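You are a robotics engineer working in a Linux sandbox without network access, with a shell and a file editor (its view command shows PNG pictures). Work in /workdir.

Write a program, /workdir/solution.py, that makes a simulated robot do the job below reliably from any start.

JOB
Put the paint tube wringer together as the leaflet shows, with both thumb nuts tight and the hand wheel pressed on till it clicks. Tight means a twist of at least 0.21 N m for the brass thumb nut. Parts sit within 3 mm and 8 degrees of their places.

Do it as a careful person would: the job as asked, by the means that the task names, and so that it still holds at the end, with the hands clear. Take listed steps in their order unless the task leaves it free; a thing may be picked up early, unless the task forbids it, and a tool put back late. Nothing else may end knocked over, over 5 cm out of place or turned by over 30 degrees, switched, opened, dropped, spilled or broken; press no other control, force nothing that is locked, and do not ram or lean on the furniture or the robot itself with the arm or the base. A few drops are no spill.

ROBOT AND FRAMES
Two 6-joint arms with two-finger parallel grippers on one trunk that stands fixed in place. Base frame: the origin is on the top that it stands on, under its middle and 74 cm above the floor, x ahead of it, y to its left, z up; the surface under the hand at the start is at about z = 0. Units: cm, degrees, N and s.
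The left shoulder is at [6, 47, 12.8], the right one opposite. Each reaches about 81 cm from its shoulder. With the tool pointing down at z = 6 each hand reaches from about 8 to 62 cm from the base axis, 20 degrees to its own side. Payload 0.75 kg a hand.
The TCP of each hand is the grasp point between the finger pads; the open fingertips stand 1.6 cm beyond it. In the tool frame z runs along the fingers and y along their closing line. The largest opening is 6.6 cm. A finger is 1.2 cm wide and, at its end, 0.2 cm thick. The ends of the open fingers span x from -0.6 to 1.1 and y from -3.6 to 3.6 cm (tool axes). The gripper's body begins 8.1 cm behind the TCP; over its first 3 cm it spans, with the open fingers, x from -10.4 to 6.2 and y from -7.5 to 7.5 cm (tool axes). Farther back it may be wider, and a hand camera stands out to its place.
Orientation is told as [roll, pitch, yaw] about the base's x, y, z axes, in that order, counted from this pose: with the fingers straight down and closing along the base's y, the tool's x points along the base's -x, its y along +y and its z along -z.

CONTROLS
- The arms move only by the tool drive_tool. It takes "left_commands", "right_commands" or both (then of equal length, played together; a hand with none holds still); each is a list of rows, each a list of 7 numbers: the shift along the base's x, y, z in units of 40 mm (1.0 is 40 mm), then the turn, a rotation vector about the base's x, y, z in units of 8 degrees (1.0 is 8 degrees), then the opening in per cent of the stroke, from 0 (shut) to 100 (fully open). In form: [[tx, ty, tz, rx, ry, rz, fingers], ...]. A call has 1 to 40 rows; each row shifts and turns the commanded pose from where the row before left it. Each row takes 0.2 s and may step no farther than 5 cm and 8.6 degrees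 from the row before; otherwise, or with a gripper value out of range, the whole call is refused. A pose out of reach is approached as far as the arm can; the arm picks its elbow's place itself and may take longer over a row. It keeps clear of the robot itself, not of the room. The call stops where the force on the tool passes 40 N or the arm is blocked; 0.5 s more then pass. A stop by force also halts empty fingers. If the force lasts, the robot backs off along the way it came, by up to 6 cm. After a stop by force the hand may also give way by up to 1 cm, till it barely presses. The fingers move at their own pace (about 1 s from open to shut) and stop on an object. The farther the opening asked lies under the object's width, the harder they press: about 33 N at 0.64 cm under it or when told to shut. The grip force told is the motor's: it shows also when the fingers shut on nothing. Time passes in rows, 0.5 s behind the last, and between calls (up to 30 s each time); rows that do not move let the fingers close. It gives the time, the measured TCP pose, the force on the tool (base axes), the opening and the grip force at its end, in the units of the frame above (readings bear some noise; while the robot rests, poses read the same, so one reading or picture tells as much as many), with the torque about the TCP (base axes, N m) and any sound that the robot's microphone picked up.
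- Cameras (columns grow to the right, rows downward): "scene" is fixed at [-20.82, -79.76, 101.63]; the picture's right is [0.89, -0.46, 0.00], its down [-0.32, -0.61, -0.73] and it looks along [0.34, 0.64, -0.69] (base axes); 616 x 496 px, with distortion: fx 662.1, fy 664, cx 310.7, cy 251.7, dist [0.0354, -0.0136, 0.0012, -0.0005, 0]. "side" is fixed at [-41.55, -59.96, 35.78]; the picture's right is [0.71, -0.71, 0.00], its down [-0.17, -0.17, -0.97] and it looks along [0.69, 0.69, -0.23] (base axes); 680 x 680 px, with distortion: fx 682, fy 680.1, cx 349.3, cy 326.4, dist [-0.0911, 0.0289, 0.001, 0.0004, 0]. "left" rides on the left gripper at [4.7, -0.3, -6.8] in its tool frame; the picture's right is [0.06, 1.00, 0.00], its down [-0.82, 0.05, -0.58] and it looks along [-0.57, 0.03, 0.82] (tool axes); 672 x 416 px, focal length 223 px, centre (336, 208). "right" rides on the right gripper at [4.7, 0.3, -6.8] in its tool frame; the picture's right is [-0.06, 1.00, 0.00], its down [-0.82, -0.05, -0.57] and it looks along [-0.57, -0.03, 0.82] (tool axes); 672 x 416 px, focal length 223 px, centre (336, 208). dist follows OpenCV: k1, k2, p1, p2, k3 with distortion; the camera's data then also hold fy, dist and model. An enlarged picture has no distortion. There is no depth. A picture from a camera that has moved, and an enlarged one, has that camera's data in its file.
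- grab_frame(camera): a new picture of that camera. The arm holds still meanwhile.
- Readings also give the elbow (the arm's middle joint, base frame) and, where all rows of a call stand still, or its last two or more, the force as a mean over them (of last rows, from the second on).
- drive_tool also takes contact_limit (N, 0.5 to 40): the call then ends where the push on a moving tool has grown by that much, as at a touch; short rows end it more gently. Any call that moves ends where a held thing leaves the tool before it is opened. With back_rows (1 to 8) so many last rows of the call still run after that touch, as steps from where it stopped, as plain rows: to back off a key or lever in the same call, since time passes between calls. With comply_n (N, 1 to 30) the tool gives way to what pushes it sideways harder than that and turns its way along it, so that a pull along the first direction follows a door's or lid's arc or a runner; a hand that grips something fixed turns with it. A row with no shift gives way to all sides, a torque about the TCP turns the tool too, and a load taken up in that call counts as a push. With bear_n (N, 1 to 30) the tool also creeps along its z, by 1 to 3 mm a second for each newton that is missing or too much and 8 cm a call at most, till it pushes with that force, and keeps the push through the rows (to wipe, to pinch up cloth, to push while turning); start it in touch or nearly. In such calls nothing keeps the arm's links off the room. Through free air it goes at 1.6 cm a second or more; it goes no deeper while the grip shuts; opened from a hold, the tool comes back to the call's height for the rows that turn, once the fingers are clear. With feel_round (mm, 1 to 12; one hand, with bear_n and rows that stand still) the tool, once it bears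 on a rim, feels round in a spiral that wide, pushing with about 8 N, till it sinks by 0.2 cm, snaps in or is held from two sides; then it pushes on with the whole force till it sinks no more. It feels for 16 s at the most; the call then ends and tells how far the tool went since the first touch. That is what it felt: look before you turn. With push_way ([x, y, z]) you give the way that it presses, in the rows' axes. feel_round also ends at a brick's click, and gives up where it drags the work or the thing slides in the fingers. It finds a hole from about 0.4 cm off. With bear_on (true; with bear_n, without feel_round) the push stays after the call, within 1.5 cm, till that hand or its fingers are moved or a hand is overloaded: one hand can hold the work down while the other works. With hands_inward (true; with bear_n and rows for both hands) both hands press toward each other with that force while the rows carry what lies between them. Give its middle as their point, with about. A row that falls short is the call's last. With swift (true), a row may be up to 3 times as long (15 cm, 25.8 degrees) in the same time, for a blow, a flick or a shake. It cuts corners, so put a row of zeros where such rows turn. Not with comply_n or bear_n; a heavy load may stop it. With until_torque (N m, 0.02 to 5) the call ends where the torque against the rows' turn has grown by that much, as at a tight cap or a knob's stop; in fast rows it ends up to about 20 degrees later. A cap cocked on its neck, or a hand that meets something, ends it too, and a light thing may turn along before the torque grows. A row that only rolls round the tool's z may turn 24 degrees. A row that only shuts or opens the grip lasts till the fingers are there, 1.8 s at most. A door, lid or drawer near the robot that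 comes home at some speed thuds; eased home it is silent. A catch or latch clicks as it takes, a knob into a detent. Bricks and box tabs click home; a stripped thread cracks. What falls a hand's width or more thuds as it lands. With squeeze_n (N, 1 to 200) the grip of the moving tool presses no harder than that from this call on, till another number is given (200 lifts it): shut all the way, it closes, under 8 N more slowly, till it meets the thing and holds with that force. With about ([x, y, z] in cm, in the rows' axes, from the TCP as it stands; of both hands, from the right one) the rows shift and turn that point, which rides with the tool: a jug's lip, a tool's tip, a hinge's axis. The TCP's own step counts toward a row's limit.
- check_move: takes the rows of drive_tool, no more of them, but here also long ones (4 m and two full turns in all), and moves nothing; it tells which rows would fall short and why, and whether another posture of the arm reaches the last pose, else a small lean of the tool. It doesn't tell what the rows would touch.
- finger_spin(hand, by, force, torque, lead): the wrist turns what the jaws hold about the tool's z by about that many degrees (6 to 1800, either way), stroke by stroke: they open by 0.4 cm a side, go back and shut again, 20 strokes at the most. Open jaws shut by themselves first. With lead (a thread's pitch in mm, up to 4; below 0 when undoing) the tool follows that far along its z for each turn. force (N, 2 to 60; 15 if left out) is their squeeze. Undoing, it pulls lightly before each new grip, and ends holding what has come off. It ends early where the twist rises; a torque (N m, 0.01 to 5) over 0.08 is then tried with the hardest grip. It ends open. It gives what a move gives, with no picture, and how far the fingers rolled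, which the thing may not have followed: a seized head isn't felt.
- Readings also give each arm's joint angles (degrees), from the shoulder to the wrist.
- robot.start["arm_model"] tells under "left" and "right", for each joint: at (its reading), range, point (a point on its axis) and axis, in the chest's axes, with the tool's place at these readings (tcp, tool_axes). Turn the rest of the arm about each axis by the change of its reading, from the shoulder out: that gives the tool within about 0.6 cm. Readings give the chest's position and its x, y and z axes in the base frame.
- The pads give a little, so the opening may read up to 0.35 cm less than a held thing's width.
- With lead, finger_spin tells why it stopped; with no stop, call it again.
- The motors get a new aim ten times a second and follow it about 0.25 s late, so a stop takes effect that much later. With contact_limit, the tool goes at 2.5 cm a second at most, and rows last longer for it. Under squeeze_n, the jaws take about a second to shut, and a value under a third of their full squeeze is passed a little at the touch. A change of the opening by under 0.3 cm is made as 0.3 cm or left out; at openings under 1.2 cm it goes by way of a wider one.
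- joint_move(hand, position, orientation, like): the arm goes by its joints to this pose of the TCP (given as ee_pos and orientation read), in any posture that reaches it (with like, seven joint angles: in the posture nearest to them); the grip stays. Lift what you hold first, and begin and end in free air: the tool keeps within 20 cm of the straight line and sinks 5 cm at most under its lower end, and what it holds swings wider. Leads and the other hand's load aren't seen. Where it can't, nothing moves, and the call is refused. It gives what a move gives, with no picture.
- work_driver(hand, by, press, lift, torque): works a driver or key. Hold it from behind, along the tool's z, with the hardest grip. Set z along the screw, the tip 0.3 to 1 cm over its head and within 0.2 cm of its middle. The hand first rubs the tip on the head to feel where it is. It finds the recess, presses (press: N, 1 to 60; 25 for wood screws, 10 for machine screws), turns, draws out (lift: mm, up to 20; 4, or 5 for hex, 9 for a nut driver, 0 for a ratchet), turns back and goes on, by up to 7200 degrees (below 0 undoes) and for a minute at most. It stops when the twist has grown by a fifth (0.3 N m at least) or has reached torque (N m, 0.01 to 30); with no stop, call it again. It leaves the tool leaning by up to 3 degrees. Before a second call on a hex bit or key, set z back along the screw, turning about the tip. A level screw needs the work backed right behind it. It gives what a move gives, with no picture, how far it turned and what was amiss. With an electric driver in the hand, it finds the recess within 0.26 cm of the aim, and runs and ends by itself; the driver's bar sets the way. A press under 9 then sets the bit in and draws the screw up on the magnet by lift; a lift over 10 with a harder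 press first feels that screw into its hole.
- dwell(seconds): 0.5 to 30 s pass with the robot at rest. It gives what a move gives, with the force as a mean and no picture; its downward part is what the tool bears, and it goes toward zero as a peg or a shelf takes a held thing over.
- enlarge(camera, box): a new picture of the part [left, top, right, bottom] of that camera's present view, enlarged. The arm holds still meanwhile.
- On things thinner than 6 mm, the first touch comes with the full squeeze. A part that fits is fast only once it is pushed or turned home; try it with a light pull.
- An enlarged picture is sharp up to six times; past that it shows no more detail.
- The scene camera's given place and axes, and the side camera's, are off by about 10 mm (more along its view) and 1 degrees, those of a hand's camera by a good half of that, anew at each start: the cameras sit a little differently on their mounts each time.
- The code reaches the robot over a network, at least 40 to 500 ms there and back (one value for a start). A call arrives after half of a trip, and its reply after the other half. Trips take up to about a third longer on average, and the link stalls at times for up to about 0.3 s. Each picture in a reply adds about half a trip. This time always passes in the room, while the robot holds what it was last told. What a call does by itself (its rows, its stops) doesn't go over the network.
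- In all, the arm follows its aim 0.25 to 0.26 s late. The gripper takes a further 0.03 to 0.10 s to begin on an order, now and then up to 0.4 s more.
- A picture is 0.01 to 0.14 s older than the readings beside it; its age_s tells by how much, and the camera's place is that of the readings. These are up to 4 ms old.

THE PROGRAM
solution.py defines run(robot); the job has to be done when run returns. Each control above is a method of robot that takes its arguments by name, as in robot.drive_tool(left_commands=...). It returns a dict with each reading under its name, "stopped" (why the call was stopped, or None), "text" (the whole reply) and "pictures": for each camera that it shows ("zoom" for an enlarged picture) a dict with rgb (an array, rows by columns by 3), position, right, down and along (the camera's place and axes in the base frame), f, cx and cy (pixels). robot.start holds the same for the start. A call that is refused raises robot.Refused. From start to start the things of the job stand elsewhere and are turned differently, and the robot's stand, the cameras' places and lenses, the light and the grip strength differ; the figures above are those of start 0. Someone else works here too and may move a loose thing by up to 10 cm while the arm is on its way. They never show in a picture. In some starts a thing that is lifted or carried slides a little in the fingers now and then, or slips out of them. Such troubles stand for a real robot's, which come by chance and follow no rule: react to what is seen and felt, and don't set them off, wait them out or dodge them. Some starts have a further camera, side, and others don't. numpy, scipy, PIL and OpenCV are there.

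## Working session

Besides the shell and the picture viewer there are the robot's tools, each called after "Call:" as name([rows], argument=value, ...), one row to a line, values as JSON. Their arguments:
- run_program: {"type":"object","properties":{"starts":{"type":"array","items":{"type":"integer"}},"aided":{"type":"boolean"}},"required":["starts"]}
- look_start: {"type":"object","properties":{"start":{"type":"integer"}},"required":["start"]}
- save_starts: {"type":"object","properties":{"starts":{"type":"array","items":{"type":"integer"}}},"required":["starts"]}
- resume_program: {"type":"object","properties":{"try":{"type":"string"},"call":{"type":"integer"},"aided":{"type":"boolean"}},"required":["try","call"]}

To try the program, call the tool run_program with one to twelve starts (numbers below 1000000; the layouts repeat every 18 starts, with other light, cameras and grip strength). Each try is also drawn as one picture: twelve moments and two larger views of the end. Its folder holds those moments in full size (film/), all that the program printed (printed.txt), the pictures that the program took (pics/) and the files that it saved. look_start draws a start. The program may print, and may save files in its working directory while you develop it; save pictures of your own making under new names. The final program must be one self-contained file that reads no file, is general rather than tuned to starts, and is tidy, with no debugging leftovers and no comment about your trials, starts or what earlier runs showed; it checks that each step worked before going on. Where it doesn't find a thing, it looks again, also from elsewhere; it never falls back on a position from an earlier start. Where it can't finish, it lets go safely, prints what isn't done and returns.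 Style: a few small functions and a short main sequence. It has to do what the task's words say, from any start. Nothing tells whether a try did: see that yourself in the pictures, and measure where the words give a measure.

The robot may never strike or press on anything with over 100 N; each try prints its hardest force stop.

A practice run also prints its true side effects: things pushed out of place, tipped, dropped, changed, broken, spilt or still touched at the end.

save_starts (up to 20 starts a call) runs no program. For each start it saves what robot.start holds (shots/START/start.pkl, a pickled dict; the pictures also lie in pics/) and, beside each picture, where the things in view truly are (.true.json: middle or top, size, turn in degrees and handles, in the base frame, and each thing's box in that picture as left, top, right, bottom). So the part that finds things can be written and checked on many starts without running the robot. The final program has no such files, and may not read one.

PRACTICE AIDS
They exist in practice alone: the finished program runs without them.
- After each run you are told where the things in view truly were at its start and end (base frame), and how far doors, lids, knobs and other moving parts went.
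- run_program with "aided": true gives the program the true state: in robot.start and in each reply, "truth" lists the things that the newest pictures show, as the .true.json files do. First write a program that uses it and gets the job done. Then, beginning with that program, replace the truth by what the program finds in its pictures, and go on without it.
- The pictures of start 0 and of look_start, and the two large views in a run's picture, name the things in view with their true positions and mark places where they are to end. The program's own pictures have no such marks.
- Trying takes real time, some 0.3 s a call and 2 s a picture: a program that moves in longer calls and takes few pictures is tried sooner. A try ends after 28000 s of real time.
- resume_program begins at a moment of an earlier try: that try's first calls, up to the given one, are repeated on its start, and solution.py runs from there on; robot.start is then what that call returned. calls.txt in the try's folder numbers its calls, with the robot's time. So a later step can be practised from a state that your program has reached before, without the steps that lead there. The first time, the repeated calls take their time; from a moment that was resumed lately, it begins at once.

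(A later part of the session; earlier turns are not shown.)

```bash
cd /workdir; cat src/e_cal.py
```

```text
# ---------------------------------------------------------------- the bench

@functools.cache
def hand_points(opening):
    """Points over the hand's skin in the tool's axes, and how much room each should have."""
    def skin(x, y, z, step):
        return box(*[np.linspace(a, b, int((b - a) / step) + 2) for a, b in (x, y, z)])
    depth = np.array([0, 0.4, 0.9, 1.6, 2.4, 3.4, 4.6, 6, 7.5])
    sections = [box(np.array([-1, 0, 1]) * min(0.6 + 0.32 * d, 2.6), s * (opening / 2 + np.array([0.08 * d, 0.2 + 0.44 * d])), (FINGERTIP - d,))
                for d in depth for s in (1, -1)]
    body = np.vstack([skin((-2.6, 2.6), (-7.5, 7.5), (-10.3, -7.6), 1.5), skin((3, 6.2), (-1, 1), (-8.6, -6.7), 1.5),
                      skin((-11, -4), (-2.6, 2.6), (-13.7, -9.6), 2), skin((-3.5, 3.5), (-3.5, 3.5), (-23, -11), 4)])
    return np.vstack(sections + [body]), np.r_[np.repeat(0.25 + 0.12 * depth, 12), np.full(len(body), 2.0)]


class Bench:
    """The robot's hands and what is known of the things before them."""

    def __init__(self, robot):
        self.hands = {'left': Hand(robot, 'left', 1), 'right': Hand(robot, 'right', -1)}
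        self.parts, self.frame, self.leaflet = leaflet_steps(), None, None
        self.looks = 0  # wide looks over the table since a part was last taken

    def known(self, but=None):
        return [(p, self.frame @ p.place if p.fitted else p.pose) for p in self.parts if p is not but and (p.fitted or p.pose is not None)]

    def cover(self, but=None):
        return [(p.kind.shape, T) for p, T in self.known(but)] + [(FRAME, self.frame), (LEAFLET, self.leaflet)]

    def floor(self, point):
        """The height of the flat top under a point."""
        x, y, _ = apply(inv(self.frame), point)
        return BASE_TOP if abs(x) < 6.4 and abs(y) < 7.5 else BOARD_TOP if abs(x - 4) < 12 and abs(y) < 31 else 0.0

    def lying(self, kind, point, R):
        return pose([point[0], point[1], self.floor(point) + kind.height(R)], R)

    def obstacles(self, but=None):
        """Boxes, as the poses of their middles and half their sizes. The table, the board and the frame's base come first."""
        F = self.frame
        boxes = [(pose(-5 * Z), (200, 200, 5)), (F @ pose([4, 0, BOARD_TOP - 5]), (12, 31, 5)),
                 (F, (6.5, 7.5, BASE_TOP)), (F @ pose([DOWEL_X, 0, 0]), (0.4, 2, 3.4)), (F @ pose([10, -24, 0]), (0.6, 0.6, 2.6)),
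                 *[(F @ pose([SLOT_X, y, 0]), (2.2, 0.6, STUD_TOP)) for y in (-POST_Y, POST_Y)],
                 (self.leaflet @ pose([-4.6, 0, 13.2], turn(Y, 20)), (0.5, 21.5, 14.5)),
                 *[(pose(R=turn(Z, a)), (4.9, 2.9, 5.5)) for a in (0, 60, 120)], (pose([-1, 0, 0]), (4, 3.3, 40)),
                 *[(pose(hand.shoulder), (8, 8, 13)) for hand in self.hands.values()],
                 *[(T, abs(p.kind.shape.corners).max(0)) for p, T in self.known(but)]]
        return np.array([inv(T) for T, _ in boxes]), np.array([half for _, half in boxes])


def distances(points, obstacles):
    """How far each point is from the nearest of the obstacles."""
    into, half = obstacles
    outside = abs(points @ into[:, :3, :3].transpose(0, 2, 1) + into[:, None, :3, 3]) - half[:, None]
    return (np.linalg.norm(outside.clip(0), axis=2) + outside.max(2).clip(max=0)).min(0)


# ---------------------------------------------------------------- getting to know the robot

def station(hand, y=32, x=26):
    return pose([x, y * hand.side, 31], downward(-90 * hand.side))


def find_fingers(view, shape, tool):
    """The pose at which the dark fingers really show, given the pose at which they should."""
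    image, best = np.log(view.smooth(1.4).mean(2)), (-9, tool)
    shifts = np.mgrid[-72:73:2, -72:73:2].reshape(2, -1).T
    for stretch in np.arange(-0.24, 0.24, 0.011):
        T = pose(stretch * (tool[:3, 3] - view.eye)) @ tool
        index = shown(view, shape, T)
        index = index[shape.facing(apply(inv(T), view.eye))[1][index] & (shape.points[index, 2] > 0.2)]
        uv, across, _ = trace(view, shape, T, index)
        outward = view.project(apply(T, (shape.points + 0.01 * (shape.n1 + shape.n2))[index])) - uv
        across *= 3 * np.sign((outward * across).sum(1, keepdims=True))
        score = (sample(image, uv + across + shifts[:, None]) - sample(image, uv - across + shifts[:, None])).clip(-0.3, 0.3).mean(1)
        if score.max() > best[0]:
            depth = (T[:3, 3] - view.eye) @ view.camera[:3, 2] + 1
            best = score.max(), pose(view.camera[:3, :2] @ shifts[score.argmax()] * depth / view.f) @ T
    return fit(view, shape, best[1], leeway(1, 0.4), (10, 6, 4, 3), tool)


def learn_mount(hand):
    """Sees where the camera sits, by the fingers in its picture."""
    for y in (32, 24, 38):
        hand.travel(station(hand, y))
        view = hand.look(apply(hand.tool, Z), 4.2)
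        view.cover = []
        agrees, T = find_fingers(view, fingers_shape(round(hand.width, 2)), hand.tool)
        if agrees > 0.7:
            hand.mount = inv(T) @ view.camera
            return
    raise Mishap(f'the {hand.name} camera does not show the fingers clearly')


def find_frame(bench):
    hand = bench.hands['left']
    for y in (32, 18, 4, 40):
        hand.travel(station(hand, y))
        view = hand.look(apply(hand.tool, [-20, 0, 31]), 22)
        guesses = [pose([x, y - d, 0], R) for x in range(12, 45, 8) for d in range(4, 45, 8) for R in spins(Z, 36)]
        agrees, T = search(view, FRAME, guesses, leeway((5.5, 5.5, 1.5), (3, 3, 8)), keep=10)
        if agrees > 0.5:
            bench.frame = pose([*T[:2, 3], 0], onto(T[:3, 2], Z) @ T[:3, :3])
            return
    raise Mishap('the frame is not to be seen')


def learn_joints(bench, sightings):
    """Finds the joints' offsets and the frame's pose from (hand, its joints, its tool's pose in the frame's axes)."""
    def take(v):
        bench.frame = pose([v[0], v[1], 0], about(2, v[2]))
        bench.hands['left'].offsets, bench.hands['right'].offsets = v[3:9], v[9:]
        misses = [twist(inv(hand.at(q)) @ bench.frame @ T) / np.repeat([0.1, 0.004], 3) for hand, q, T in sightings]
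        return np.concatenate([*misses, v[3:] / 0.03])
    take(least_squares(take, np.r_[bench.frame[:2, 3], rotvec(bench.frame[:3, :3])[2], np.zeros(12)], loss='soft_l1', f_scale=2).x)


def calibrate(bench):
    """Looks at the frame from several sides with each hand, and so learns how the joints' readings are off."""
    for hand in bench.hands.values():
        learn_mount(hand)
    find_frame(bench)
    sightings = []
    for hand, yaws in zip(bench.hands.values(), [(-90, -10, 60, -150, -50, 25), (90, 20, 140, 55, 115)]):
        seen = len(sightings)
        for yaw in yaws:
            aside = turn(Z, yaw) @ [-3, 0, 0] if hand.side > 0 else [-4, -11, 0]
            hand.travel(pose(bench.frame[:3, 3] + aside + [0, 0, CRUISE], downward(yaw)))
            view = hand.look(apply(bench.frame, 3 * Z), 12)
            guesses = [bench.frame @ pose(z * Z, turn(Z, a)) for a in range(-8, 9, 4) for z in (-1.5, 0, 1.5)]
            agrees, T = search(view, FRAME, guesses, leeway((4, 4, 1.5), 4))
            if agrees > 0.62:
                sightings.append((hand, hand.q, inv(T) @ hand.tool))
                learn_joints(bench, sightings)
            if len(sightings) - seen == (4 if hand.side > 0 else 3):
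                break
        if len(sightings) - seen < 2:
            raise Mishap(f'the {hand.name} camera does not show the frame clearly')
        hand.travel(station(hand))


def find_leaflet(bench):
    """Finds the leaflet's easel, to keep clear of it. Unseen, it is taken to stand right behind the board."""
    hand = bench.hands['right']
    for y in (-6, -14):
        hand.travel(pose([22, y, 24], downward()))
        view = hand.look(apply(hand.tool, Z), 99)
        guesses = [bench.frame @ pose([x, d, 0], turn(Z, a)) for x in range(26, 39, 3) for d in range(-18, 13, 5) for a in range(-12, 13, 4)]
        agrees, bench.leaflet = search(view, LEAFLET, guesses, leeway((2.5, 3, 0.3), (0.5, 0.5, 3)))
        if agrees > 0.45:
            return
    bench.leaflet = bench.frame @ pose([27, -5, 0])
```

```bash
cd /workdir; cat src/f_see.py src/g_pick.py
```

```text
# ---------------------------------------------------------------- finding the parts

FLAT, LEANING = leeway((1, 1, 0.35), (1.5, 1.5, 10)), leeway((1, 1, 0.4), 14)


def widened(doubt, distance):
    return doubt + np.diag([distance ** 2, distance ** 2, 0, 0, 0, 0])


def ways_to_lie(bench, kind, points, lies):
    return [pose(lift * Z) @ bench.lying(kind, p, R) for R in kind.headings(lies) for p in points for lift in {0, kind.cradle}]


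def could_lie(bench, view, part, T):
    """Whether what shows at T could be the part, and is not inside something else."""
    into, half = bench.obstacles(part)
    return distances(T[None, :3, 3], (into[2:], half[2:]))[0] > 0.3 and part.looks_right(view, T)


def spots(bench, view, part, lies):
    """Places where a wide view seems to show the part, the likeliest first."""
    kind, bare = part.kind, copy.copy(view)
    bare.cover = []
    grid = box(range(1, 56, 7), range(-42, 43, 7), (1,))
    ranked, _ = rank(bare, kind.shape, ways_to_lie(bench, kind, grid[bare.shows(grid)], lies), widened(FLAT, 4))
    chosen, allowed = [], functools.partial(could_lie, bench, view, part)
    for _, T in ranked[:300]:
        if len(chosen) < 8 and all(np.linalg.norm(T[:3, 3] - C[:3, 3]) > 2 for C in chosen) and allowed(T):
            chosen.append(T)
    near = box((0, -0.5, 0.5), (0, -0.5, 0.5), (0,))
    fits = [search(view, kind.shape, [pose(shift) @ T for shift in near], FLAT, 3, allowed) for T in chosen]
    return [T[:3, 3] for agrees, T in sorted(fits, key=lambda r: -r[0]) if agrees > 0.35][:3]


def inspect(bench, hand, part, spot, reach=1.2, least=0.46):
    """Looks closely at a spot. If the part lies there, however it may be turned, its pose is noted."""
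    kind, before = part.kind, [] if part.pose is None else [part.pose]
    view = hand.look(spot, kind.shape.radius + reach, bench.cover(part))
    allowed = functools.partial(could_lie, bench, view, part)
    agrees = 0.0
    for lies, doubt, margin in ((kind.rests, FLAT, 0), (kind.rests[:1] + kind.leans, LEANING, 0.03)):
        guesses = [ways_to_lie(bench, kind, [spot], [lie]) for lie in lies] + [before] * len(before)
        found = best(search(view, kind.shape, poses, widened(doubt, reach), 4, allowed) for poses in guesses)
        if found[0] > agrees + margin:
            agrees, part.pose = found
        if agrees > 0.75:
            break
    if agrees < least + kind.plain:
        part.pose = None
    return part.pose is not None


def survey(bench, parts):
    """Looks over the table, from more and more places, till these parts are found."""
    left, right = bench.hands.values()
    first = [(left, 32, 26), (right, 14, 26), (right, 30, 30), (left, 14, 22)]
    again = [(hand, y, x) for y, x in ((22, 38), (20, 18), (6, 30), (36, 22)) for hand in (right, left)]
    for _ in first + again:
        missing = sorted((part for part in parts if part.pose is None), key=lambda part: -part.kind.shape.radius)
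        if not missing:
            return
        n, bench.looks = bench.looks, bench.looks + 1
        hand, y, x = (first + again)[n % len(first + again)]
        visit(bench, hand, station(hand, y, x))
        view = hand.look(apply(hand.tool, [-6, 0, 31]), 18)
        for part in missing:
            view.cover[1:] = bench.cover(part)
            lies = part.kind.rests[:1 if n < len(first) else None] + part.kind.leans[:1]
            any(inspect(bench, hand, part, spot, least=0.58 - 0.008 * min(n, 12)) for spot in spots(bench, view, part, lies))


def see_held(bench, hand):
    """Sees how the part sits in the fingers, and gives how far that is from where it was thought to be."""
    kind, tool, before = hand.part.kind, hand.tool, hand.held
    view = hand.look(apply(tool, before[:3, 3]), kind.shape.radius + 0.6, bench.cover())
    doubt = leeway((0.5, 0.15, 0.5), (2, 8, 2 if kind.axis is None else 6), tool[:3, :3])
    for sizes in ([0], [0, -1, 1], [0, -1, 1, -2, 2, -3, 3]):
        guesses = [tool @ pose(before[:3, 3] + [0, 0, 0.3 * z], turn(Y, 10 * a) @ before[:3, :3]) for z in sizes for a in sizes]
        agrees, T = search(view, kind.shape, guesses, doubt * (1 + max(sizes)))
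        if agrees > 0.58:
            break
    if agrees < 0.4:
        raise Mishap('it does not show in the fingers')
    hand.held = inv(tool) @ T
    return np.linalg.norm(apply(hand.held, kind.keys) - apply(before, kind.keys), axis=1).max()


def see_frame(bench, hand):
    """Sees where the frame stands from this hand, with the plate on it or without."""
    cover = [(p.kind.shape, T) for p, T in bench.known() if not (p.fitted and p.kind is PLATE)]
    cover += [(hand.part.kind.shape, hand.load)] if hand.part else []
    for radius, shifts, yaws, doubt in ((9 if hand.side > 0 else 13, [0], (0, -4, 4), leeway((0.8, 0.8, 0.3), (1, 1, 3))),
                                        (20, (0, -6, 6), range(-30, 31, 5), leeway((4, 4, 0.3), (1, 1, 4)))):
        view = hand.look(apply(bench.frame, [SLOT_X, 0, 6]), radius, cover)
        guesses = [bench.frame @ pose(shift, turn(Z, yaw)) for shift in box(shifts, shifts, [0]) for yaw in yaws]
        agrees, T = best(search(view, shape, guesses, doubt) for shape in (FRAME, BRIDGED_FRAME))
        if agrees > 0.48:
            bench.frame = T
            return
    raise Mishap('the frame does not show where it stood')
# ---------------------------------------------------------------- picking up and setting down

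GAP, STANDOFF = 0.5, 6.5  # room beside each finger, and how far back the hand looks before it takes something
STEEPEST = 52  # how far a hand may lean


def visit(bench, hand, T):
    """Takes a hand to T, once the other is out of the way."""
    for other in bench.hands.values():
        if other is not hand and other.tool[1, 3] * other.side < 26:
            other.travel(station(other))
    hand.travel(T)


def strain(hand, T, opening, obstacles, fingers=True):
    """How awkward it is for the hand to stand at T; infinite where it can't."""
    tilt = between(T[:3, 2], -Z)
    if tilt > STEEPEST or not hand.reaches(T):
        return np.inf
    points, wanted = hand_points(opening)
    room = (distances(apply(T, points), obstacles) / wanted)[(wanted > 1.5) | fingers].min()
    q = hand.solve(T)
    return np.inf if room < 0.3 else tilt / 30 + (q[5] / 2.5) ** 2 + (q[2] < 0.6) + 4 * max(0, 1 - room)


def fitting_strain(bench, hand, part, grip):
    if hand.name != part.hand or not grip.final:
        return np.inf
    T = bench.frame @ part.place @ grip.pose
    return strain(hand, T, grip.width + GAP, bench.obstacles(part), fingers=False) if hand.reaches(backed(T, -2)) else np.inf


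def ways_to_take(bench, part, T):
    """Each way to take the part lying at T, the best first: (cost, whether it can be fitted so, hand, grip, the part's pose for it)."""
    obstacles, ways = bench.obstacles(part), []
    for hand, grip in itertools.product(bench.hands.values(), part.kind.grips):
        later = None
        for P in [T @ pose(R=S) for S in part.kind.twins]:
            now = strain(hand, P @ grip.pose, min(grip.width + 2 * GAP, WIDEST), obstacles)
            if now < np.inf:
                later = later or fitting_strain(bench, hand, part, grip)
                ways.append((now + grip.cost + min(later, 20), later < np.inf, hand, grip, P))
    return sorted(ways, key=lambda way: way[0])


def free_spots(bench, part):
    """Flat places with room round them, the best for passing from hand to hand first."""
    into, half = bench.obstacles(part)
    grid, ring = box(range(8, 45, 2), range(-30, 25, 2), (0,)), lathe([(0, part.kind.shape.radius + 1)], sides=12)
    grid = np.array([p + Z * bench.floor(p) for p in grid if len({bench.floor(p + r) for r in ring}) == 1])
    room = distances(grid + Z, (into[2:], half[2:])) - part.kind.shape.radius
    far = np.max([np.linalg.norm(grid - hand.shoulder, axis=1) for hand in bench.hands.values()], axis=0)
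    order = np.argsort(far.clip(55) - 1.5 * room.clip(max=5))
    return grid[order[room[order] > 1.5]]


def ways_to_leave(kind, grip):
    """The ways of lying that a part in this grip can be left in, and how it has to lean for each. A small one rights itself."""
    for rest in kind.rests:
        down = rest @ grip.pose[:3, 2]
        spare = np.clip(between(down, -Z) - 36, 0, 24) * (kind.shape.radius < 3 and rest is kind.rests[0])
        leaning = turn(unit(np.cross(down, -Z) + 1e-12), spare) @ rest
        lowest = (apply(grip.pose, hand_points(grip.width)[0]) @ leaning[2]).min() + kind.height(leaning)
        if between(down, -Z) - spare < STEEPEST and lowest > 0.07:
            yield rest, leaning


def leads_on(bench, part, T):
    """Whether the part, lying at T, could be taken and fitted, or at least be turned more upright."""
    return any(cost < 6 or any(rest[2, 2] > T[2, 2] + 0.5 for rest, _ in ways_to_leave(part.kind, grip))
               for cost, _, _, grip, _ in ways_to_take(bench, part, T))


def place_to_leave(bench, hand, part, grip, rest, leaning):
    """Where a part in this grip can be let go, leaning so, to lie as rest and be taken from there to good purpose."""
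    kind, obstacles = part.kind, bench.obstacles(part)
    for spot in free_spots(bench, part)[:40:3]:
        options = [(strain(hand, bench.lying(kind, spot, H @ leaning) @ grip.pose, min(grip.width + 2 * GAP, WIDEST), obstacles), H) for H in spins(Z, 12)]
        for cost, H in sorted(options, key=lambda option: option[0])[:8]:
            if cost < np.inf and leads_on(bench, part, bench.lying(kind, spot, H @ rest)):
                return bench.lying(kind, spot, H @ leaning)
    return None


def plan(bench, part):
    """The hand and grip to take the part with, the part's pose for that grip, and where to set it down (None if it can be fitted).
    There may be no such plan."""
    into, half = bench.obstacles(part)
    sunk = -distances(apply(part.pose, part.kind.shape.corners), (into[:3], half[:3])).min()
    ways = ways_to_take(bench, part, pose(max(sunk, 0) * Z) @ part.pose)
    if ways and ways[0][1]:
        return *ways[0][2:], None
    distinct = {(hand, id(grip)): (hand, grip, P) for _, _, hand, grip, P in reversed(ways)}
    moves = [(hand, grip, P, *lie) for _, _, hand, grip, P in ways if distinct[hand, id(grip)][2] is P for lie in ways_to_leave(part.kind, grip)]
    for rest in part.kind.rests:
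        for hand, grip, P, _, leaning in [move for move in moves if move[3] is rest][:6]:
            T = place_to_leave(bench, hand, part, grip, rest, leaning)
            if T is not None:
                return hand, grip, P, T
    return None


def way_to_rake(bench, part):
    """The hand, the tool's pose behind the part or on top of it, and the stroke that draws the part into the open."""
    into, half = obstacles = bench.obstacles(part)
    middle, points, options = part.pose[:3, 3], apply(part.pose, part.kind.shape.points), []
    for way in np.array(spins(Z, 12)) @ X:
        room = np.mean([min(3, distances(points + d * way, (into[2:], half[2:])).min()) for d in (1, 2, 3, 4)])
        far = max(58, min(np.linalg.norm(middle + 4 * way - hand.shoulder) for hand in bench.hands.values()))
        line = points[abs((points - middle) @ np.cross(Z, way)) < 0.6]
        behind = ((middle - line) @ way).max() + 0.8
        for back, height, extra in ((behind, bench.floor(middle - behind * way), 0), (0, line[:, 2].max(), 3)):
            tip = np.r_[(middle - back * way)[:2], height + 0.6]
            for hand, H, pitch in itertools.product(bench.hands.values(), spins(Z, 12), (0, -35, 35)):
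                T, stroke = backed(pose(tip, H @ downward(pitch=pitch)), FINGERTIP), (4 + 1.5 * bool(back)) * way
                cost = sum(strain(hand, pose(t * stroke) @ T, 0, obstacles) for t in (0, 1))
                options.append((cost + extra + far - 4 * room, hand, T, stroke))
    cost, *way = min(options, key=lambda option: option[0])
    if cost == np.inf:
        part.pose = None
        raise Mishap('no hand can get at it')
    return way


def rake(bench, part):
    """Draws a part that can't be taken as it lies into the open, with the shut fingers bearing lightly on what is under them."""
    for _ in range(2):
        hand, T, stroke = way_to_rake(bench, part)
        hand.opening = 0
        visit(bench, hand, backed(T, STANDOFF))
        if not inspect(bench, hand, part, part.pose[:3, 3]) or plan(bench, part):
            return
    hand.move(T, pace=1.2)
    hand.bear(-Z, 1, 2)
    hand.drive([hand.solve(pose(t * stroke) @ hand.tool) + hand.slack for t in np.arange(1, 41) / 40], bear_n=2, push_way=[0, 0, -1])
    hand.sense()
    hand.move(backed(hand.tool, STANDOFF), pace=2)
    inspect(bench, hand, part, part.pose[:3, 3] + 0.7 * stroke, 4)


def approach(bench, part):
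    """Brings a hand over the part, looking for it again till it lies where the plan has it."""
    for _ in range(8):
        survey(bench, [part])
        if part.pose is None:
            raise Mishap('it is not to be seen')
        way = plan(bench, part)
        if way is None:
            rake(bench, part)
            continue
        hand, grip, P, later = way
        hand.opening = min(grip.width + 2 * GAP, WIDEST)
        visit(bench, hand, backed(P @ grip.pose, STANDOFF))
        spot = part.pose[:3, 3]
        if inspect(bench, hand, part, spot) or inspect(bench, hand, part, spot, 4):
            seen = pose(part.pose[:3, 3], part.kind.align(P[:3, :3], part.pose[:3, :3]))
            change = twist(inv(P) @ seen)
            if np.linalg.norm(change[:3]) < 1.5 and np.linalg.norm(change[3:]) < 0.15:
                return hand, grip, seen, later
    raise Mishap('it keeps lying elsewhere')


def grasp(bench, hand, part, grip, P):
    """Comes down over the part, which lies at pose P, and shuts the fingers on it."""
    kind, T = part.kind, P @ grip.pose
    clear = FINGERTIP - apply(inv(grip.pose), kind.shape.corners)[:, 2].min() + 0.5
    hand.move(backed(T, clear), pace=2)
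    view = hand.look(P[:3, 3], kind.shape.radius + 1, bench.cover(part))
    agrees, seen = search(view, kind.shape, [P], leeway((0.4, 0.4, 0.15), 1.5))
    if agrees < 0.4:
        raise Mishap('it has moved')
    T = pose(seen[:3, 3] - P[:3, 3]) @ T
    if np.linalg.norm((inv(T) @ hand.tool)[:2, 3]) > 0.2:
        hand.nudge([Z], apply(T, [Z]), T[:3, 2], 0.12)
    hand.move(T, pace=1.2)
    hand.set_fingers(0)
    hand.held, part.pose = inv(hand.tool) @ pose(seen[:3, 3], P[:3, :3]), None
    hand.held[1, 3] = inv(grip.pose)[1, 3]
    if not -0.5 < hand.width - grip.width < 0.4:
        part.pose = seen
        raise Mishap('the fingers did not close on it')
    hand.part, hand.grip, bench.looks = part, grip, 0


def set_down(bench, hand, P):
    """Leaves the held part at pose P."""
    part = hand.part
    R = P[:3, :3] @ hand.grip.pose[:3, :3]
    hand.travel(pose(3 * Z) @ P @ hand.grip.pose)
    see_held(bench, hand)
    T = bench.lying(part.kind, P[:3, 3], R @ hand.held[:3, :3]) @ inv(hand.held)
    hand.move(pose(0.05 * Z) @ T, pace=1.2)
    part.pose = hand.tool @ hand.held
    hand.let_go(min(hand.width + 2 * GAP, WIDEST))
    hand.move(backed(hand.tool, STANDOFF), pace=2)
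    inspect(bench, hand, part, part.pose[:3, 3])


def fetch(bench, part):
    """Gets the part into the hand that fits it, in a grip that suits its place."""
    for _ in range(5):
        hand, grip, P, later = approach(bench, part)
        grasp(bench, hand, part, grip, P)
        hand.move(pose(4 * Z) @ hand.tool, pace=2)
        see_held(bench, hand)
        if later is None:
            return
        set_down(bench, hand, later)
    raise Mishap('it could not be brought into a fitting grip')
```

```bash
cd /workdir; cat src/h_fit.py src/m_main.py
```

```text
# ---------------------------------------------------------------- fitting the parts

TIGHT, AMPLE = 0.28, 0.36  # N m at the wrist: the 0.21 asked for plus the wrist's friction, and that with a reserve


def way_in(bench, part):
    return bench.frame[:3, 1] if part.kind is WHEEL else -bench.frame[:3, 2]


def goal(bench, hand, short=0.0):
    """The tool's pose with the held part this far short of its place."""
    home = bench.frame @ hand.part.place
    R = hand.part.kind.align(home[:3, :3] @ hand.grip.pose[:3, :3] @ hand.held[:3, :3], home[:3, :3])
    return pose(home[:3, 3] - short * way_in(bench, hand.part), R) @ inv(hand.held)


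def shortfall(bench, part, T):
    """How far a part at pose T still has to go."""
    return (bench.frame @ part.place - T)[:3, 3] @ way_in(bench, part)


def line_up(bench, hand):
    """Brings the held part just short of where it meets the frame, and in line with its place."""
    kind = hand.part.kind
    if kind is PLATE:  # it hides the frame, which has to be seen from beside it
        hand.move(pose(-7 * bench.frame[:3, 0]) @ goal(bench, hand, kind.entry + 2.5), pace=2)
        see_frame(bench, hand)
    for short in (2.5, 0.6):
        hand.move(goal(bench, hand, kind.entry + short), pace=1.2)
        see_held(bench, hand)
        if kind is not PLATE:
            see_frame(bench, hand)
    hand.nudge(apply(hand.held, kind.keys), apply(goal(bench, hand) @ hand.held, kind.keys), way_in(bench, hand.part), kind.play)


def creep_in(bench, hand):
    """Lets the held part creep toward its place till it gets no farther. Tells whether it is in."""
    part, left = hand.part, shortfall(bench, hand.part, hand.load)
    for _ in range(4):
        hand.bear(way_in(bench, part), left + 2, 5)
        before, left = left, shortfall(bench, part, hand.load)
        if left < part.kind.loose + 0.2 or before - left < 0.15:
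            break
    if part.kind is NUT:  # on its stud it stands hardly lower than on top of it
        see_held(bench, hand)
        see_frame(bench, hand)
        if shortfall(bench, part, hand.load) < -0.25:
            raise Mishap('it slides down its stud, so it is the wrong way up')
    return shortfall(bench, part, hand.load) < part.kind.loose + 0.35


def feel_in(bench, hand):
    hand.bear(way_in(bench, hand.part), 0, 9, feel_round=4)
    return creep_in(bench, hand)


def press_home(bench, hand):
    """Presses the wheel harder and harder till it clicks; if nothing is heard, a light pull tells whether it is fast."""
    wheel, start, way = hand.part, hand.tool, way_in(bench, hand.part)
    for force in range(14, 31, 2):
        hand.bear(way, 1.5, force)
        wheel.fast = any(word in str(hand.reply.get('heard')) for word in ('snap', 'click'))
        if wheel.fast or hand.reply['stopped'] or (hand.tool - start)[:3, 3] @ way > 1.2:
            break
    hand.bear(way, 2, 1)
    if not wheel.fast:
        hand.bear(-way, 3, 4)
        wheel.fast = (hand.tool - start)[:3, 3] @ way > -0.5
        hand.bear(-way, 2, 1)
    return wheel.fast


def slide_in(bench, hand):
    """Puts the held part into its place. Where it sticks, it feels for the way in, or draws back and begins anew."""
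    part = hand.part
    for _ in range(4):
        if shortfall(bench, part, hand.load) > part.kind.entry:
            line_up(bench, hand)
        if (creep_in(bench, hand) or feel_in(bench, hand)) and (part.kind is not WHEEL or press_home(bench, hand)):
            return
        hand.bear(-way_in(bench, part), part.kind.entry + 3 - shortfall(bench, part, hand.load), 5)
    raise Mishap('it will not go in')


def check(bench, hand, part, grip):
    """Looks whether the part shows in its place, from over this grip. One that has stuck on its way in is taken again."""
    see_frame(bench, hand)
    kind, home = part.kind, bench.frame @ part.place
    view = hand.look(home[:3, 3], kind.shape.radius + 1.5, bench.cover(part))
    guesses = [pose(-short * way_in(bench, part)) @ home for short in np.arange(0, kind.entry + 0.1, 0.3)]
    agrees, T = search(view, kind.shape, guesses, leeway(0.2, 3))
    part.fitted = agrees > 0.54 and shortfall(bench, part, T) < kind.loose + 0.3 and (part.fast or kind is not WHEEL)
    if agrees > 0.54 and not part.fitted:
        grasp(bench, hand, part, grip, T)
    return part.fitted or hand.part is part


def fit_part(bench, hand):
    part, grip = hand.part, hand.grip
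    slide_in(bench, hand)
    hand.let_go(min(grip.width + (3 * GAP if part.kind.loose else GAP), WIDEST))
    hand.move(backed(hand.tool, 6), pace=1.2)
    if not check(bench, hand, part, grip):
        raise Mishap('it does not show in its place')


def reach_nut(bench, hand, nut):
    """Winds the wrist back and brings the open fingers down round a nut on its stud. Gives how high it stands."""
    hand.anchor()
    hand.roll(-160)
    hand.sense()
    down, seat = way_in(bench, nut), bench.frame @ nut.place
    view = hand.look(seat[:3, 3], 3, bench.cover(nut))
    agrees, T = search(view, NUT.shape, [pose(-short * down) @ seat for short in (0, 0.3, 0.6)], leeway((1.2, 1.2, 0.15), 1))
    if agrees < 0.45:
        raise Mishap('it does not show on its stud')
    high = shortfall(bench, nut, T)
    bench.frame = pose((T - seat)[:3, 3] + high * down) @ bench.frame  # the strokes shift the frame a little
    T = pose(T[:3, 3] + (high - FINGERTIP - 0.05) * down, onto(hand.tool[:3, 2], down) @ hand.tool[:3, :3]) @ pose(-0.25 * X)
    for _ in range(4):
        hand.move(T, pace=1.2)
        if (abs(inv(T) @ hand.tool)[:3, 3] < (0.25, 0.5, 0.25)).all():
            break
    return high


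def draw_tight(hand):
    """Turns a nut on by small steps in the hardest grip, and gives the most that the torque came to."""
    hand.set_fingers(0)
    most = 0.0
    for _ in range(10):
        most = max(most, hand.roll(np.degrees(hand.q[5]) + 3))
        if most > AMPLE:
            break
    return most


def tighten(bench, nut):
    """Runs a nut down its stud, stroke by stroke, then draws it tight."""
    hand, snug, torques = bench.hands[nut.hand], False, []
    for _ in range(20):
        high = reach_nut(bench, hand, nut)
        if snug and high < 0.3:
            torques.append(draw_tight(hand))
            nut.fast, snug = max(torques) > (AMPLE if len(torques) < 3 else TIGHT), torques[-1] > 0.18
        else:
            hand.set_fingers(0, squeeze=23)
            hand.roll(160, until_torque=0.12)
            snug = bool(hand.reply['stopped']) or high < 0
        hand.let_go(4.4)
        hand.move(backed(hand.tool, 3), pace=2)
        if nut.fast:
            return
    raise Mishap('it does not get tight')


# ---------------------------------------------------------------- after a mishap

def put_aside(bench, hand):
    """Lowers what the hand holds onto a free place till it touches, and leaves it there."""
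    part, R = hand.part, onto(hand.tool[:3, 2], -Z) @ hand.tool[:3, :3]
    drop = min(part.kind.shape.radius, 4) + FINGERTIP + 1
    hand.bear(-way_in(bench, part), 4, 5)
    spot = min(free_spots(bench, part), key=lambda p: strain(hand, pose(p + 3 * Z, R), WIDEST, bench.obstacles(part)))
    visit(bench, hand, pose(spot + drop * Z, R))
    hand.bear(-Z, drop + 1, 3)
    hand.let_go(min(hand.width + 2 * GAP, WIDEST))
    hand.move(backed(hand.tool, STANDOFF), pace=2)
    inspect(bench, hand, part, spot, 3)


def free_hands(bench):
    """Gets both hands empty and up into free air."""
    for hand in bench.hands.values():
        if hand.part:
            put_aside(bench, hand)
        hand.let_go(min(hand.width + GAP, WIDEST))
        hand.move(above(hand.tool), pace=2)
        hand.opening = WIDEST


def recover(bench, part):
    """Frees the hands. A part that has been lost from sight may be in its place after all."""
    free_hands(bench)
    hand = bench.hands[part.hand]
    fitting = [grip for grip in part.kind.grips if fitting_strain(bench, hand, part, grip) < np.inf]
    for grip in sorted(fitting, key=lambda grip: grip.cost)[:2 if part.pose is None else 0]:
        visit(bench, hand, backed(bench.frame @ part.place @ grip.pose, 7))
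        if check(bench, hand, part, grip):
            return


# ---------------------------------------------------------------- the job

def prepare(bench):
    calibrate(bench)
    find_leaflet(bench)
    survey(bench, bench.parts)


def advance(bench, part):
    """Takes the next step with a part: fetches it, fits it or tightens it."""
    hand = bench.hands[part.hand]
    if part.fitted:
        tighten(bench, part)
    elif hand.part:
        fit_part(bench, hand)
    else:
        fetch(bench, part)
        visit(bench, hand, goal(bench, hand, part.kind.entry + 4))


def assemble(bench, part):
    """Works at one part till it is done, and starts over after each mishap."""
    step = advance
    for _ in range(18):
        try:
            step(bench, part)
            step = advance
        except Mishap as mishap:
            print(f'{part.name}: {mishap}')
            step = recover if step is advance else advance
        if part.done:
            return
    raise Mishap(f'the {part.name} could not be fitted')


def run(robot):
    bench = Bench(robot)
    try:
        prepare(bench)
        for part in bench.parts:
            assemble(bench, part)
        print('The wringer is put together.')
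    except Mishap as mishap:
        print(f'Stopped, as {mishap}. Not done:', ', '.join(part.name for part in bench.parts if not part.done))
    try:
        free_hands(bench)
        for hand in bench.hands.values():
            hand.travel(station(hand))
    except Mishap as mishap:
        print(f'The hands could not be withdrawn, as {mishap}.')
```

```bash
cd /workdir; cat src/z_dev.py; cat dev/d1.py dev/st.py dev/mk.py dev/lg.sh; ls dev
```

```text
# ================================================================ development wrapper
import json, os, pickle, sys, time, traceback
np.set_printoptions(precision=2, suppress=True, linewidth=250)
CFG = json.load(open('/workdir/dev/cfg.json'))
DEV = dict(calls=0, clock=0.0, depth=0, pic=0, truth=[], bench=None, t0=time.time())
os.makedirs('ov', exist_ok=True)
LOGF = open('log.txt', 'w', buffering=1)


def log(*a):
    print(f"{DEV['calls']:4d} {DEV['clock']:6.1f} " + ' ' * DEV['depth'] + ' '.join(str(x) for x in a), file=LOGF)


class Spy:
    def __init__(self, robot):
        self._r, self.start, self.Refused = robot, robot.start, robot.Refused

    def __getattr__(self, name):
        def call(**k):
            r = getattr(self._r, name)(**k)
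            DEV['calls'] += 1
            if time.time() - DEV['t0'] > CFG.get('real', 1e9):
                raise Halt
            DEV['clock'] = r.get('clock', DEV['clock'])
            if r.get('truth'):
                DEV['truth'] = r['truth']
            if name != 'enlarge':
                h = k.get('hand') or ('left' if 'left_commands' in k else 'right')
                rows = k.get(h + '_commands', [])
                opts = {a: b for a, b in k.items() if not a.endswith('_commands')}
                said = [l for l in r['text'].split('\n') if not l.startswith(('left', 'right', 'chest', 'clock', 'truth'))]
                log('.', name[:6], h[0], len(rows), opts or '', np.array(r[h + '_ee_pos']), 'w', r[h + '_width'], 'F', np.array(r[h + '_contact_force']), 'tq', r[h + '_ft_torque'], r['stopped'] or '', ' | '.join(said)[:400])
            return r
        return call


def _draw(view, shape, T, text):
    im = np.ascontiguousarray(view.rgb[..., ::-1]).copy()
    for u in view.project(apply(T, shape.points[shown(view, shape, T, most=500)])):
        cv2.circle(im, (int(round(u[0] * 8)), int(round(u[1] * 8))), 6, (255, 0, 255), -1, cv2.LINE_AA, 3)
    cv2.putText(im, text, (4, 22), 0, 0.7, (0, 255, 255), 2)
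    DEV['pic'] += 1
    cv2.imwrite(f"ov/{DEV['calls']:04d}_{DEV['pic']:03d}.jpg", im, [1, 88])


def _name(shape):
    for n, k in list(globals().items()):
        if k is shape or isinstance(k, Kind) and k.shape is shape:
            return n.split('_')[-1] if 'BLOCK' in n else n.split('_')[0]
    return '?'


def _near(T, name):
    key = dict(BLOCK='block', BRASS='brass roller', STEEL='steel roller').get(name, name.lower())
    tr = DEV['truth']
    tr = tr.get('things', []) if isinstance(tr, dict) else tr
    c = [t for t in tr if key in t['name'] and 'centre' in t]
    if not c:
        return ''
    t = min(c, key=lambda t: np.linalg.norm(np.array(t['centre']) - T[:3, 3]))
    return f"true {t['centre']} yaw {t.get('yaw')} tilt {t.get('tilt')}"


_search = search
def search(view, shape, guesses, doubt, keep=6, allowed=lambda T: True):
    a, T = _search(view, shape, guesses, doubt, keep, allowed)
    if keep in (3, 4):
        DEV.setdefault('cands', []).append((a, T, view))
        return a, T
    n = _name(shape)
    log('see', n, f'{a:.2f}', T[:3, 3], 'rot', np.degrees(rotvec(T[:3, :3])).round(1), _near(T, n), f"#{DEV['pic'] + 1}")
    _draw(view, shape, T, f"{DEV['calls']} {n} {a:.2f}")
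    return a, T


def _show(x):
    if isinstance(x, Hand): return x.name
    if isinstance(x, Part): return x.name
    if type(x).__name__ == 'Bench': return ''
    if isinstance(x, Grip): return f'grip(w{x.width} z{x.pose[:3, 2]} p{x.pose[:3, 3]} {x.final})'
    if isinstance(x, np.ndarray) and x.shape == (4, 4): return f'{x[:3, 3]}'
    if isinstance(x, (tuple, list)): return '(' + ','.join(_show(y) for y in x[:11]) + ')'
    if isinstance(x, float): return f'{x:.2f}'
    return str(x)


def _wrap(name):
    f = globals()[name]
    def g(*a, **k):
        log('>', name, *[_show(x) for x in a])
        DEV['depth'] += 1
        t = time.process_time()
        try:
            r = f(*a, **k)
        except Mishap as e:
            DEV['depth'] -= 1
            log('!', name, e)
            raise
        DEV['depth'] -= 1
        if r is not None or time.process_time() - t > 2:
            log('<', name, _show(r), f'cpu {time.process_time() - t:.1f}')
        return r
    globals()[name] = g


for _n in CFG['trace'].split():
    if _n in globals():
        _wrap(_n)

_nudge = Hand.nudge
def _nudged(self, points, goals, way, play):
    flat = np.eye(3) - np.outer(way, way)
    before, n = (goals - apply(self.tool, points)) @ flat, DEV['calls']
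    _nudge(self, points, goals, way, play)
    log('nudge', before.ravel(), '->', ((goals - apply(self.tool, points)) @ flat).ravel(), DEV['calls'] - n, 'calls')
Hand.nudge = _nudged

DRIVES = []
_drive = Hand.drive
def _driven(self, aims, **options):
    q0, s0 = self.q, self.slack
    try:
        _drive(self, aims, **options)
    finally:
        r = self.reply
        DRIVES.append(dict(call=DEV['calls'], hand=self.name, q0=q0, s0=s0, aims=np.array(aims), q=self.q, s=self.slack, F=r[self.name + '_contact_force'], tq=r[self.name + '_ft_torque'], mean=r.get(self.name + '_mean force'), part=self.part and self.part.name))
Hand.drive = _driven

VIEWS = []
_inspect = inspect
def inspect(bench, hand, part, spot, *a, **k):
    DEV['cands'] = []
    ok = _inspect(bench, hand, part, spot, *a, **k)
    c = DEV['cands']
    a, T, view = next((x for x in c if x[1] is part.pose), best(c))
    n = _name(part.kind.shape)
    log('see', n, f'{a:.2f}', T[:3, 3], 'rot', np.degrees(rotvec(T[:3, :3])).round(1), _near(T, n), f"#{DEV['pic'] + 1}", 'up', T[2, :3].round(2), 'OK' if ok else 'no', np.array([x[0] for x in c]))
    _draw(view, part.kind.shape, T, f"{DEV['calls']} {n} {a:.2f}")
    return ok

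_bear = Hand.bear
def _borne(self, way, distance, force, **k):
    def off():
        if self.part is None:
            return self.tool[:3, 3]
        b = DEV['bench']
        P = self.tool @ self.held
        return (P - b.frame @ self.part.place)[:3, 3], np.degrees(rotvec(P[:3, :3] @ self.part.kind.align(P[:3, :3], (b.frame @ self.part.place)[:3, :3]).T)).round(1)
    a = off()
    _bear(self, way, distance, force, **k)
    log('bear', force, k or '', *a, '->', *off(), 'F', self.reply.get(self.name + '_mean force'), (self.reply['stopped'] or '')[30:90], self.reply.get('heard', ''))
Hand.bear = _borne

_roll = Hand.roll
def _rolled(self, to, **k):
    t = _roll(self, to, **k)
    log('roll', round(to), '->', round(np.degrees(self.q[5])), f'tq {t:.2f} w {self.width}', 'stop' * bool(self.reply['stopped']), [(t['centre'], t.get('yaw')) for t in DEV['truth'] if 'nut' in t['name'] and t['centre'][2] > 5 or 'frame' in t['name']])
    return t
Hand.roll = _rolled

_KINDS = [BRASS_ROLLER, STEEL_ROLLER, SPACER_BLOCK, PRESSURE_BLOCK, PLATE, NUT, BED, WHEEL]
def checkpoint(bench, tag):
    hands = {n: {k: (bench.parts.index(v) if isinstance(v, Part) else tuple(v) if isinstance(v, Grip) else v) for k, v in vars(h).items() if k not in ('robot', 'reply')} for n, h in bench.hands.items()}
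    state = dict(hands=hands, parts=[{k: v for k, v in vars(p).items() if k not in ('kind', 'place', 'tint', 'hand')} for p in bench.parts], bench={k: v for k, v in vars(bench).items() if k not in ('hands', 'parts', 'robot')})
    pickle.dump(state, open(f"ck_{DEV['calls']}.pkl", 'wb'))
    log('CHECKPOINT', tag, 'real', round(time.time() - DEV['t0']), 'cpu', round(time.process_time()))


def restore(robot, path):
    state = pickle.load(open(path, 'rb'))
    DEV['calls'] = int(path.split('_')[-1][:-4])
    bench = Bench.__new__(Bench)
    vars(bench).update(dict(looks=0), **state['bench'])
    bench.parts, bench.hands = leaflet_steps(), {}
    for p, s in zip(bench.parts, state['parts']):
        vars(p).update(s)
        p.fast = s.get('fast', p.fitted)
    for n, s in state['hands'].items():
        h = bench.hands[n] = Hand.__new__(Hand)
        vars(h).update(s, robot=robot, reply=robot.start)
        vars(h).setdefault('order', np.eye(3))
        h.part = None if h.part is None else bench.parts[h.part]
        h.grip = h.grip and Grip(*h.grip)
    return bench


class Halt(BaseException):
    pass


_assemble, _advance, _recover, _run = assemble, advance, recover, run
def assemble(bench, part):
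    DEV['bench'] = bench
    if not part.done:
        _assemble(bench, part)


def advance(bench, part):
    holding = bool(bench.hands[part.hand].part)
    checkpoint(bench, ('on stud ' if part.fitted else 'holding ' if holding else 'before ') + part.name)
    if bench.parts.index(part) >= CFG.get('stop', 99) or holding and bench.parts.index(part) >= CFG.get('hold', 99):
        raise Halt
    _advance(bench, part)


def recover(bench, part):
    checkpoint(bench, 'mishap ' + part.name)
    DEV['mishaps'] = DEV.get('mishaps', 0) + 1
    if DEV['mishaps'] > CFG.get('mishaps', 99):
        raise Halt
    _recover(bench, part)


def run(robot):
    global Bench, prepare
    robot = Spy(robot)
    try:
        if CFG.get('resume'):
            bench = DEV['bench'] = restore(robot, CFG['resume'])
            if CFG.get('script'):
                exec(open(CFG['script']).read(), dict(globals(), bench=bench, robot=robot))
            Bench, prepare = (lambda robot: bench), (lambda bench: None)
        elif CFG.get('script'):
            bench = DEV['bench'] = Bench(robot)
            prepare(bench)
            exec(open(CFG['script']).read(), dict(globals(), bench=bench, robot=robot))
        _run(robot)
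    except Halt:
        pass
    except Exception:
        log(traceback.format_exc())
        print(traceback.format_exc()[-400:])
    pickle.dump((DRIVES, VIEWS), open('data.pkl', 'wb'))
    log('END real', round(time.time() - DEV['t0']))
rng=np.random.default_rng(int(abs(np.sum(robot.start['pictures']['scene']['position']))*100)+CFG.get('seed',0))
def truly(part):
    return [(t['centre'],t.get('tilt')) for t in DEV['truth'] if t['name'].endswith(part.name) and 'centre' in t]
def get(part):
    for n in range(CFG.get('tries',3)):
        try:
            checkpoint(bench,'get '+part.name)
            fetch(bench,part); return True
        except Mishap as e:
            print('  ',DEV['calls'],part.name,e)
            try: free_hands(bench)
            except Mishap as e: print('   free',e)
    return False
for k in rng.permutation([int(x) for x in str(CFG['parts']).split(',')]):
    part=bench.parts[k]; hand=bench.hands[part.hand]
    if not get(part): print('FAILED first',part.name); continue
    for n in range(CFG.get('drops',2)):
        a,b=hand.tool[:3,3],(bench.frame@part.place)[:3,3]
        t=rng.uniform(0.1,0.85); p=a+t*(b-a); p[2]=19
        way=unit((b-a)*[1,1,0]); R=Rotation.from_rotvec(t*rotvec(goal(bench,hand)[:3,:3]@hand.tool[:3,:3].T)).as_matrix()@hand.tool[:3,:3]
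        try:
            visit(bench,hand,pose(p-3*way,R))
            hand.part=None; hand.opening=WIDEST
            hand.move(pose(4*way)@hand.tool)
            free_hands(bench)
        except Mishap as e: print('   drop',e)
        c=DEV['calls']; log('DROPPED',part.name,p)
        ok=get(part)
        print('OK  ' if ok else 'FAIL',part.name,'from',p[:2].round(),'calls',c,DEV['calls'],truly(part) if ok else '')
        if not ok: break
    if hand.part:
        try: free_hands(bench)
        except Mishap as e: print('   aside',e)
raise Halt
from lib import *
def load(path):
    state = pickle.load(open('/workdir/runs/'+path,'rb'))
    bench = Bench.__new__(Bench)
    vars(bench).update(dict(looks=0), **state['bench'])
    bench.parts, bench.hands = leaflet_steps(), {}
    for p, s in zip(bench.parts, state['parts']):
        vars(p).update(s)
    for n, s in state['hands'].items():
        h = bench.hands[n] = Hand.__new__(Hand)
        vars(h).update(s, robot=None, reply=None)
        h.part = None if h.part is None else bench.parts[h.part]
        h.grip = h.grip and Grip(*h.grip)
    return bench

def view_at(run, call, bench, hand, width=6.6):
    """The calibrated view of an enlarge call."""
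    d='/workdir/runs/'+run
    calls=[int(l.split()[0]) for l in open(d+'/calls.txt') if 'enlarge' in l]
    pics=sorted(glob.glob(d+'/pics/*_zoom.json'),key=lambda f:int(f.split('/')[-1].split('_')[0]))
    f=pics[calls.index(call)]
    s=json.load(open(f)); s['rgb']=cv2.imread(f[:-5]+'.png')[...,::-1]
    s0=json.load(open(d+f'/pics/000_{hand.name}.json'))
    m=pose([4.7,-0.3*hand.side,-6.8],Rotation.from_matrix(np.c_[[0.06*hand.side,1,0],[-0.82,0.05*hand.side,-0.575],[-0.572,0.033*hand.side,0.82]]).as_matrix())
    tool=hand.at(joints(hand.shoulder,campose(s)@inv(m)))
    return View(s,tool@hand.mount,[(fingers_shape(width),tool)]),tool

def view2(run,call,first,hand,width):
    d='/workdir/runs/'+run
    calls=[int(l.split()[0]) for l in open(d+'/calls.txt') if 'enlarge' in l and int(l.split()[0])>first]
    pics=sorted(glob.glob(d+'/pics/*_zoom.json'),key=lambda f:int(f.split('/')[-1].split('_')[0]))
    pics=pics[-len(calls):]
    f=pics[calls.index(call)]
    s=json.load(open(f)); s['rgb']=cv2.imread(f[:-5]+'.png')[...,::-1]
    m=pose([4.7,-0.3*hand.side,-6.8],Rotation.from_matrix(np.c_[[0.06*hand.side,1,0],[-0.82,0.05*hand.side,-0.575],[-0.572,0.033*hand.side,0.82]]).as_matrix())
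    tool=hand.at(joints(hand.shoulder,campose(s)@inv(m)))
    return View(s,tool@hand.mount,[(fingers_shape(width),tool)])
import sys,json,glob
cfg=dict(trace='calibrate learn_mount find_frame find_leaflet survey inspect see_held see_frame plan approach grasp set_down fetch slide_in creep_in check reach_nut tighten press_home recover put_aside rake way_to_rake')
for a in sys.argv[1:]:
    k,v=a.split('=',1)
    if k=='resume': v='/workdir/runs/'+v
    if k=='script': v='/workdir/dev/'+v
    cfg[k]=int(v) if v.isdigit() else v
json.dump(cfg,open('/workdir/dev/cfg.json','w'))
src=''.join(open(f).read() for f in sorted(glob.glob('/workdir/src/[a-z]_*.py')))
src=src.replace("json.load(open('/workdir/dev/cfg.json'))",repr(cfg))
compile(src,'solution','exec'); open('/workdir/solution.py','w').write(src)
#!/bin/bash
# lg.sh run from to [all]
awk -v a=${2:-0} -v b=${3:-99999} '$1>=a && $1<=b' /workdir/runs/$1/log.txt | if [ -z "$4" ]; then grep -v '^ *[0-9]* *[0-9.]* *\. drive' | grep -v '> see_\|> plan\|> approach\|< inspect\|> survey\|> line_up\|< approach\|< take\|< fetch'; else cat; fi | sed 's/  */ /g' | cut -c1-220
an1.py
an2.py
an3.py
arm0.py
base0.py
base1.py
bundle.py
c1.pkl
c1.py
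c2.pkl
c2.py
c3.pkl
c3.py
c4.py
c5.py
c6.py
cfg.json
d1.py
d12.py
dr.py
e1.py
e2.py
e3.py
ed.py
f1.py
f2.py
f3.py
f4.py
f5.py
frame_fit.pkl
frame_fit2.pkl
g1.pkl
g1.py
g2.pkl
g2.py
geo.py
k1.py
kin0.py
lg.sh
lib.py
mk.py
mont.py
n1.py
n2.py
n3.py
n4.py
ov.py
ovs.py
p1.pkl
p1.py
p2.pkl
p2.py
r1.py
replay.py
s1.py
s2.py
st.py
t.py
v1.pkl
v1.py
v2.py
v3.py
v4.py
vis.py
viz.py
x1.py
x2.py
x3.py
x4.py
x5.py
y1.py
y2.py
y3.py
y4.py
y5.py
y6.py
```

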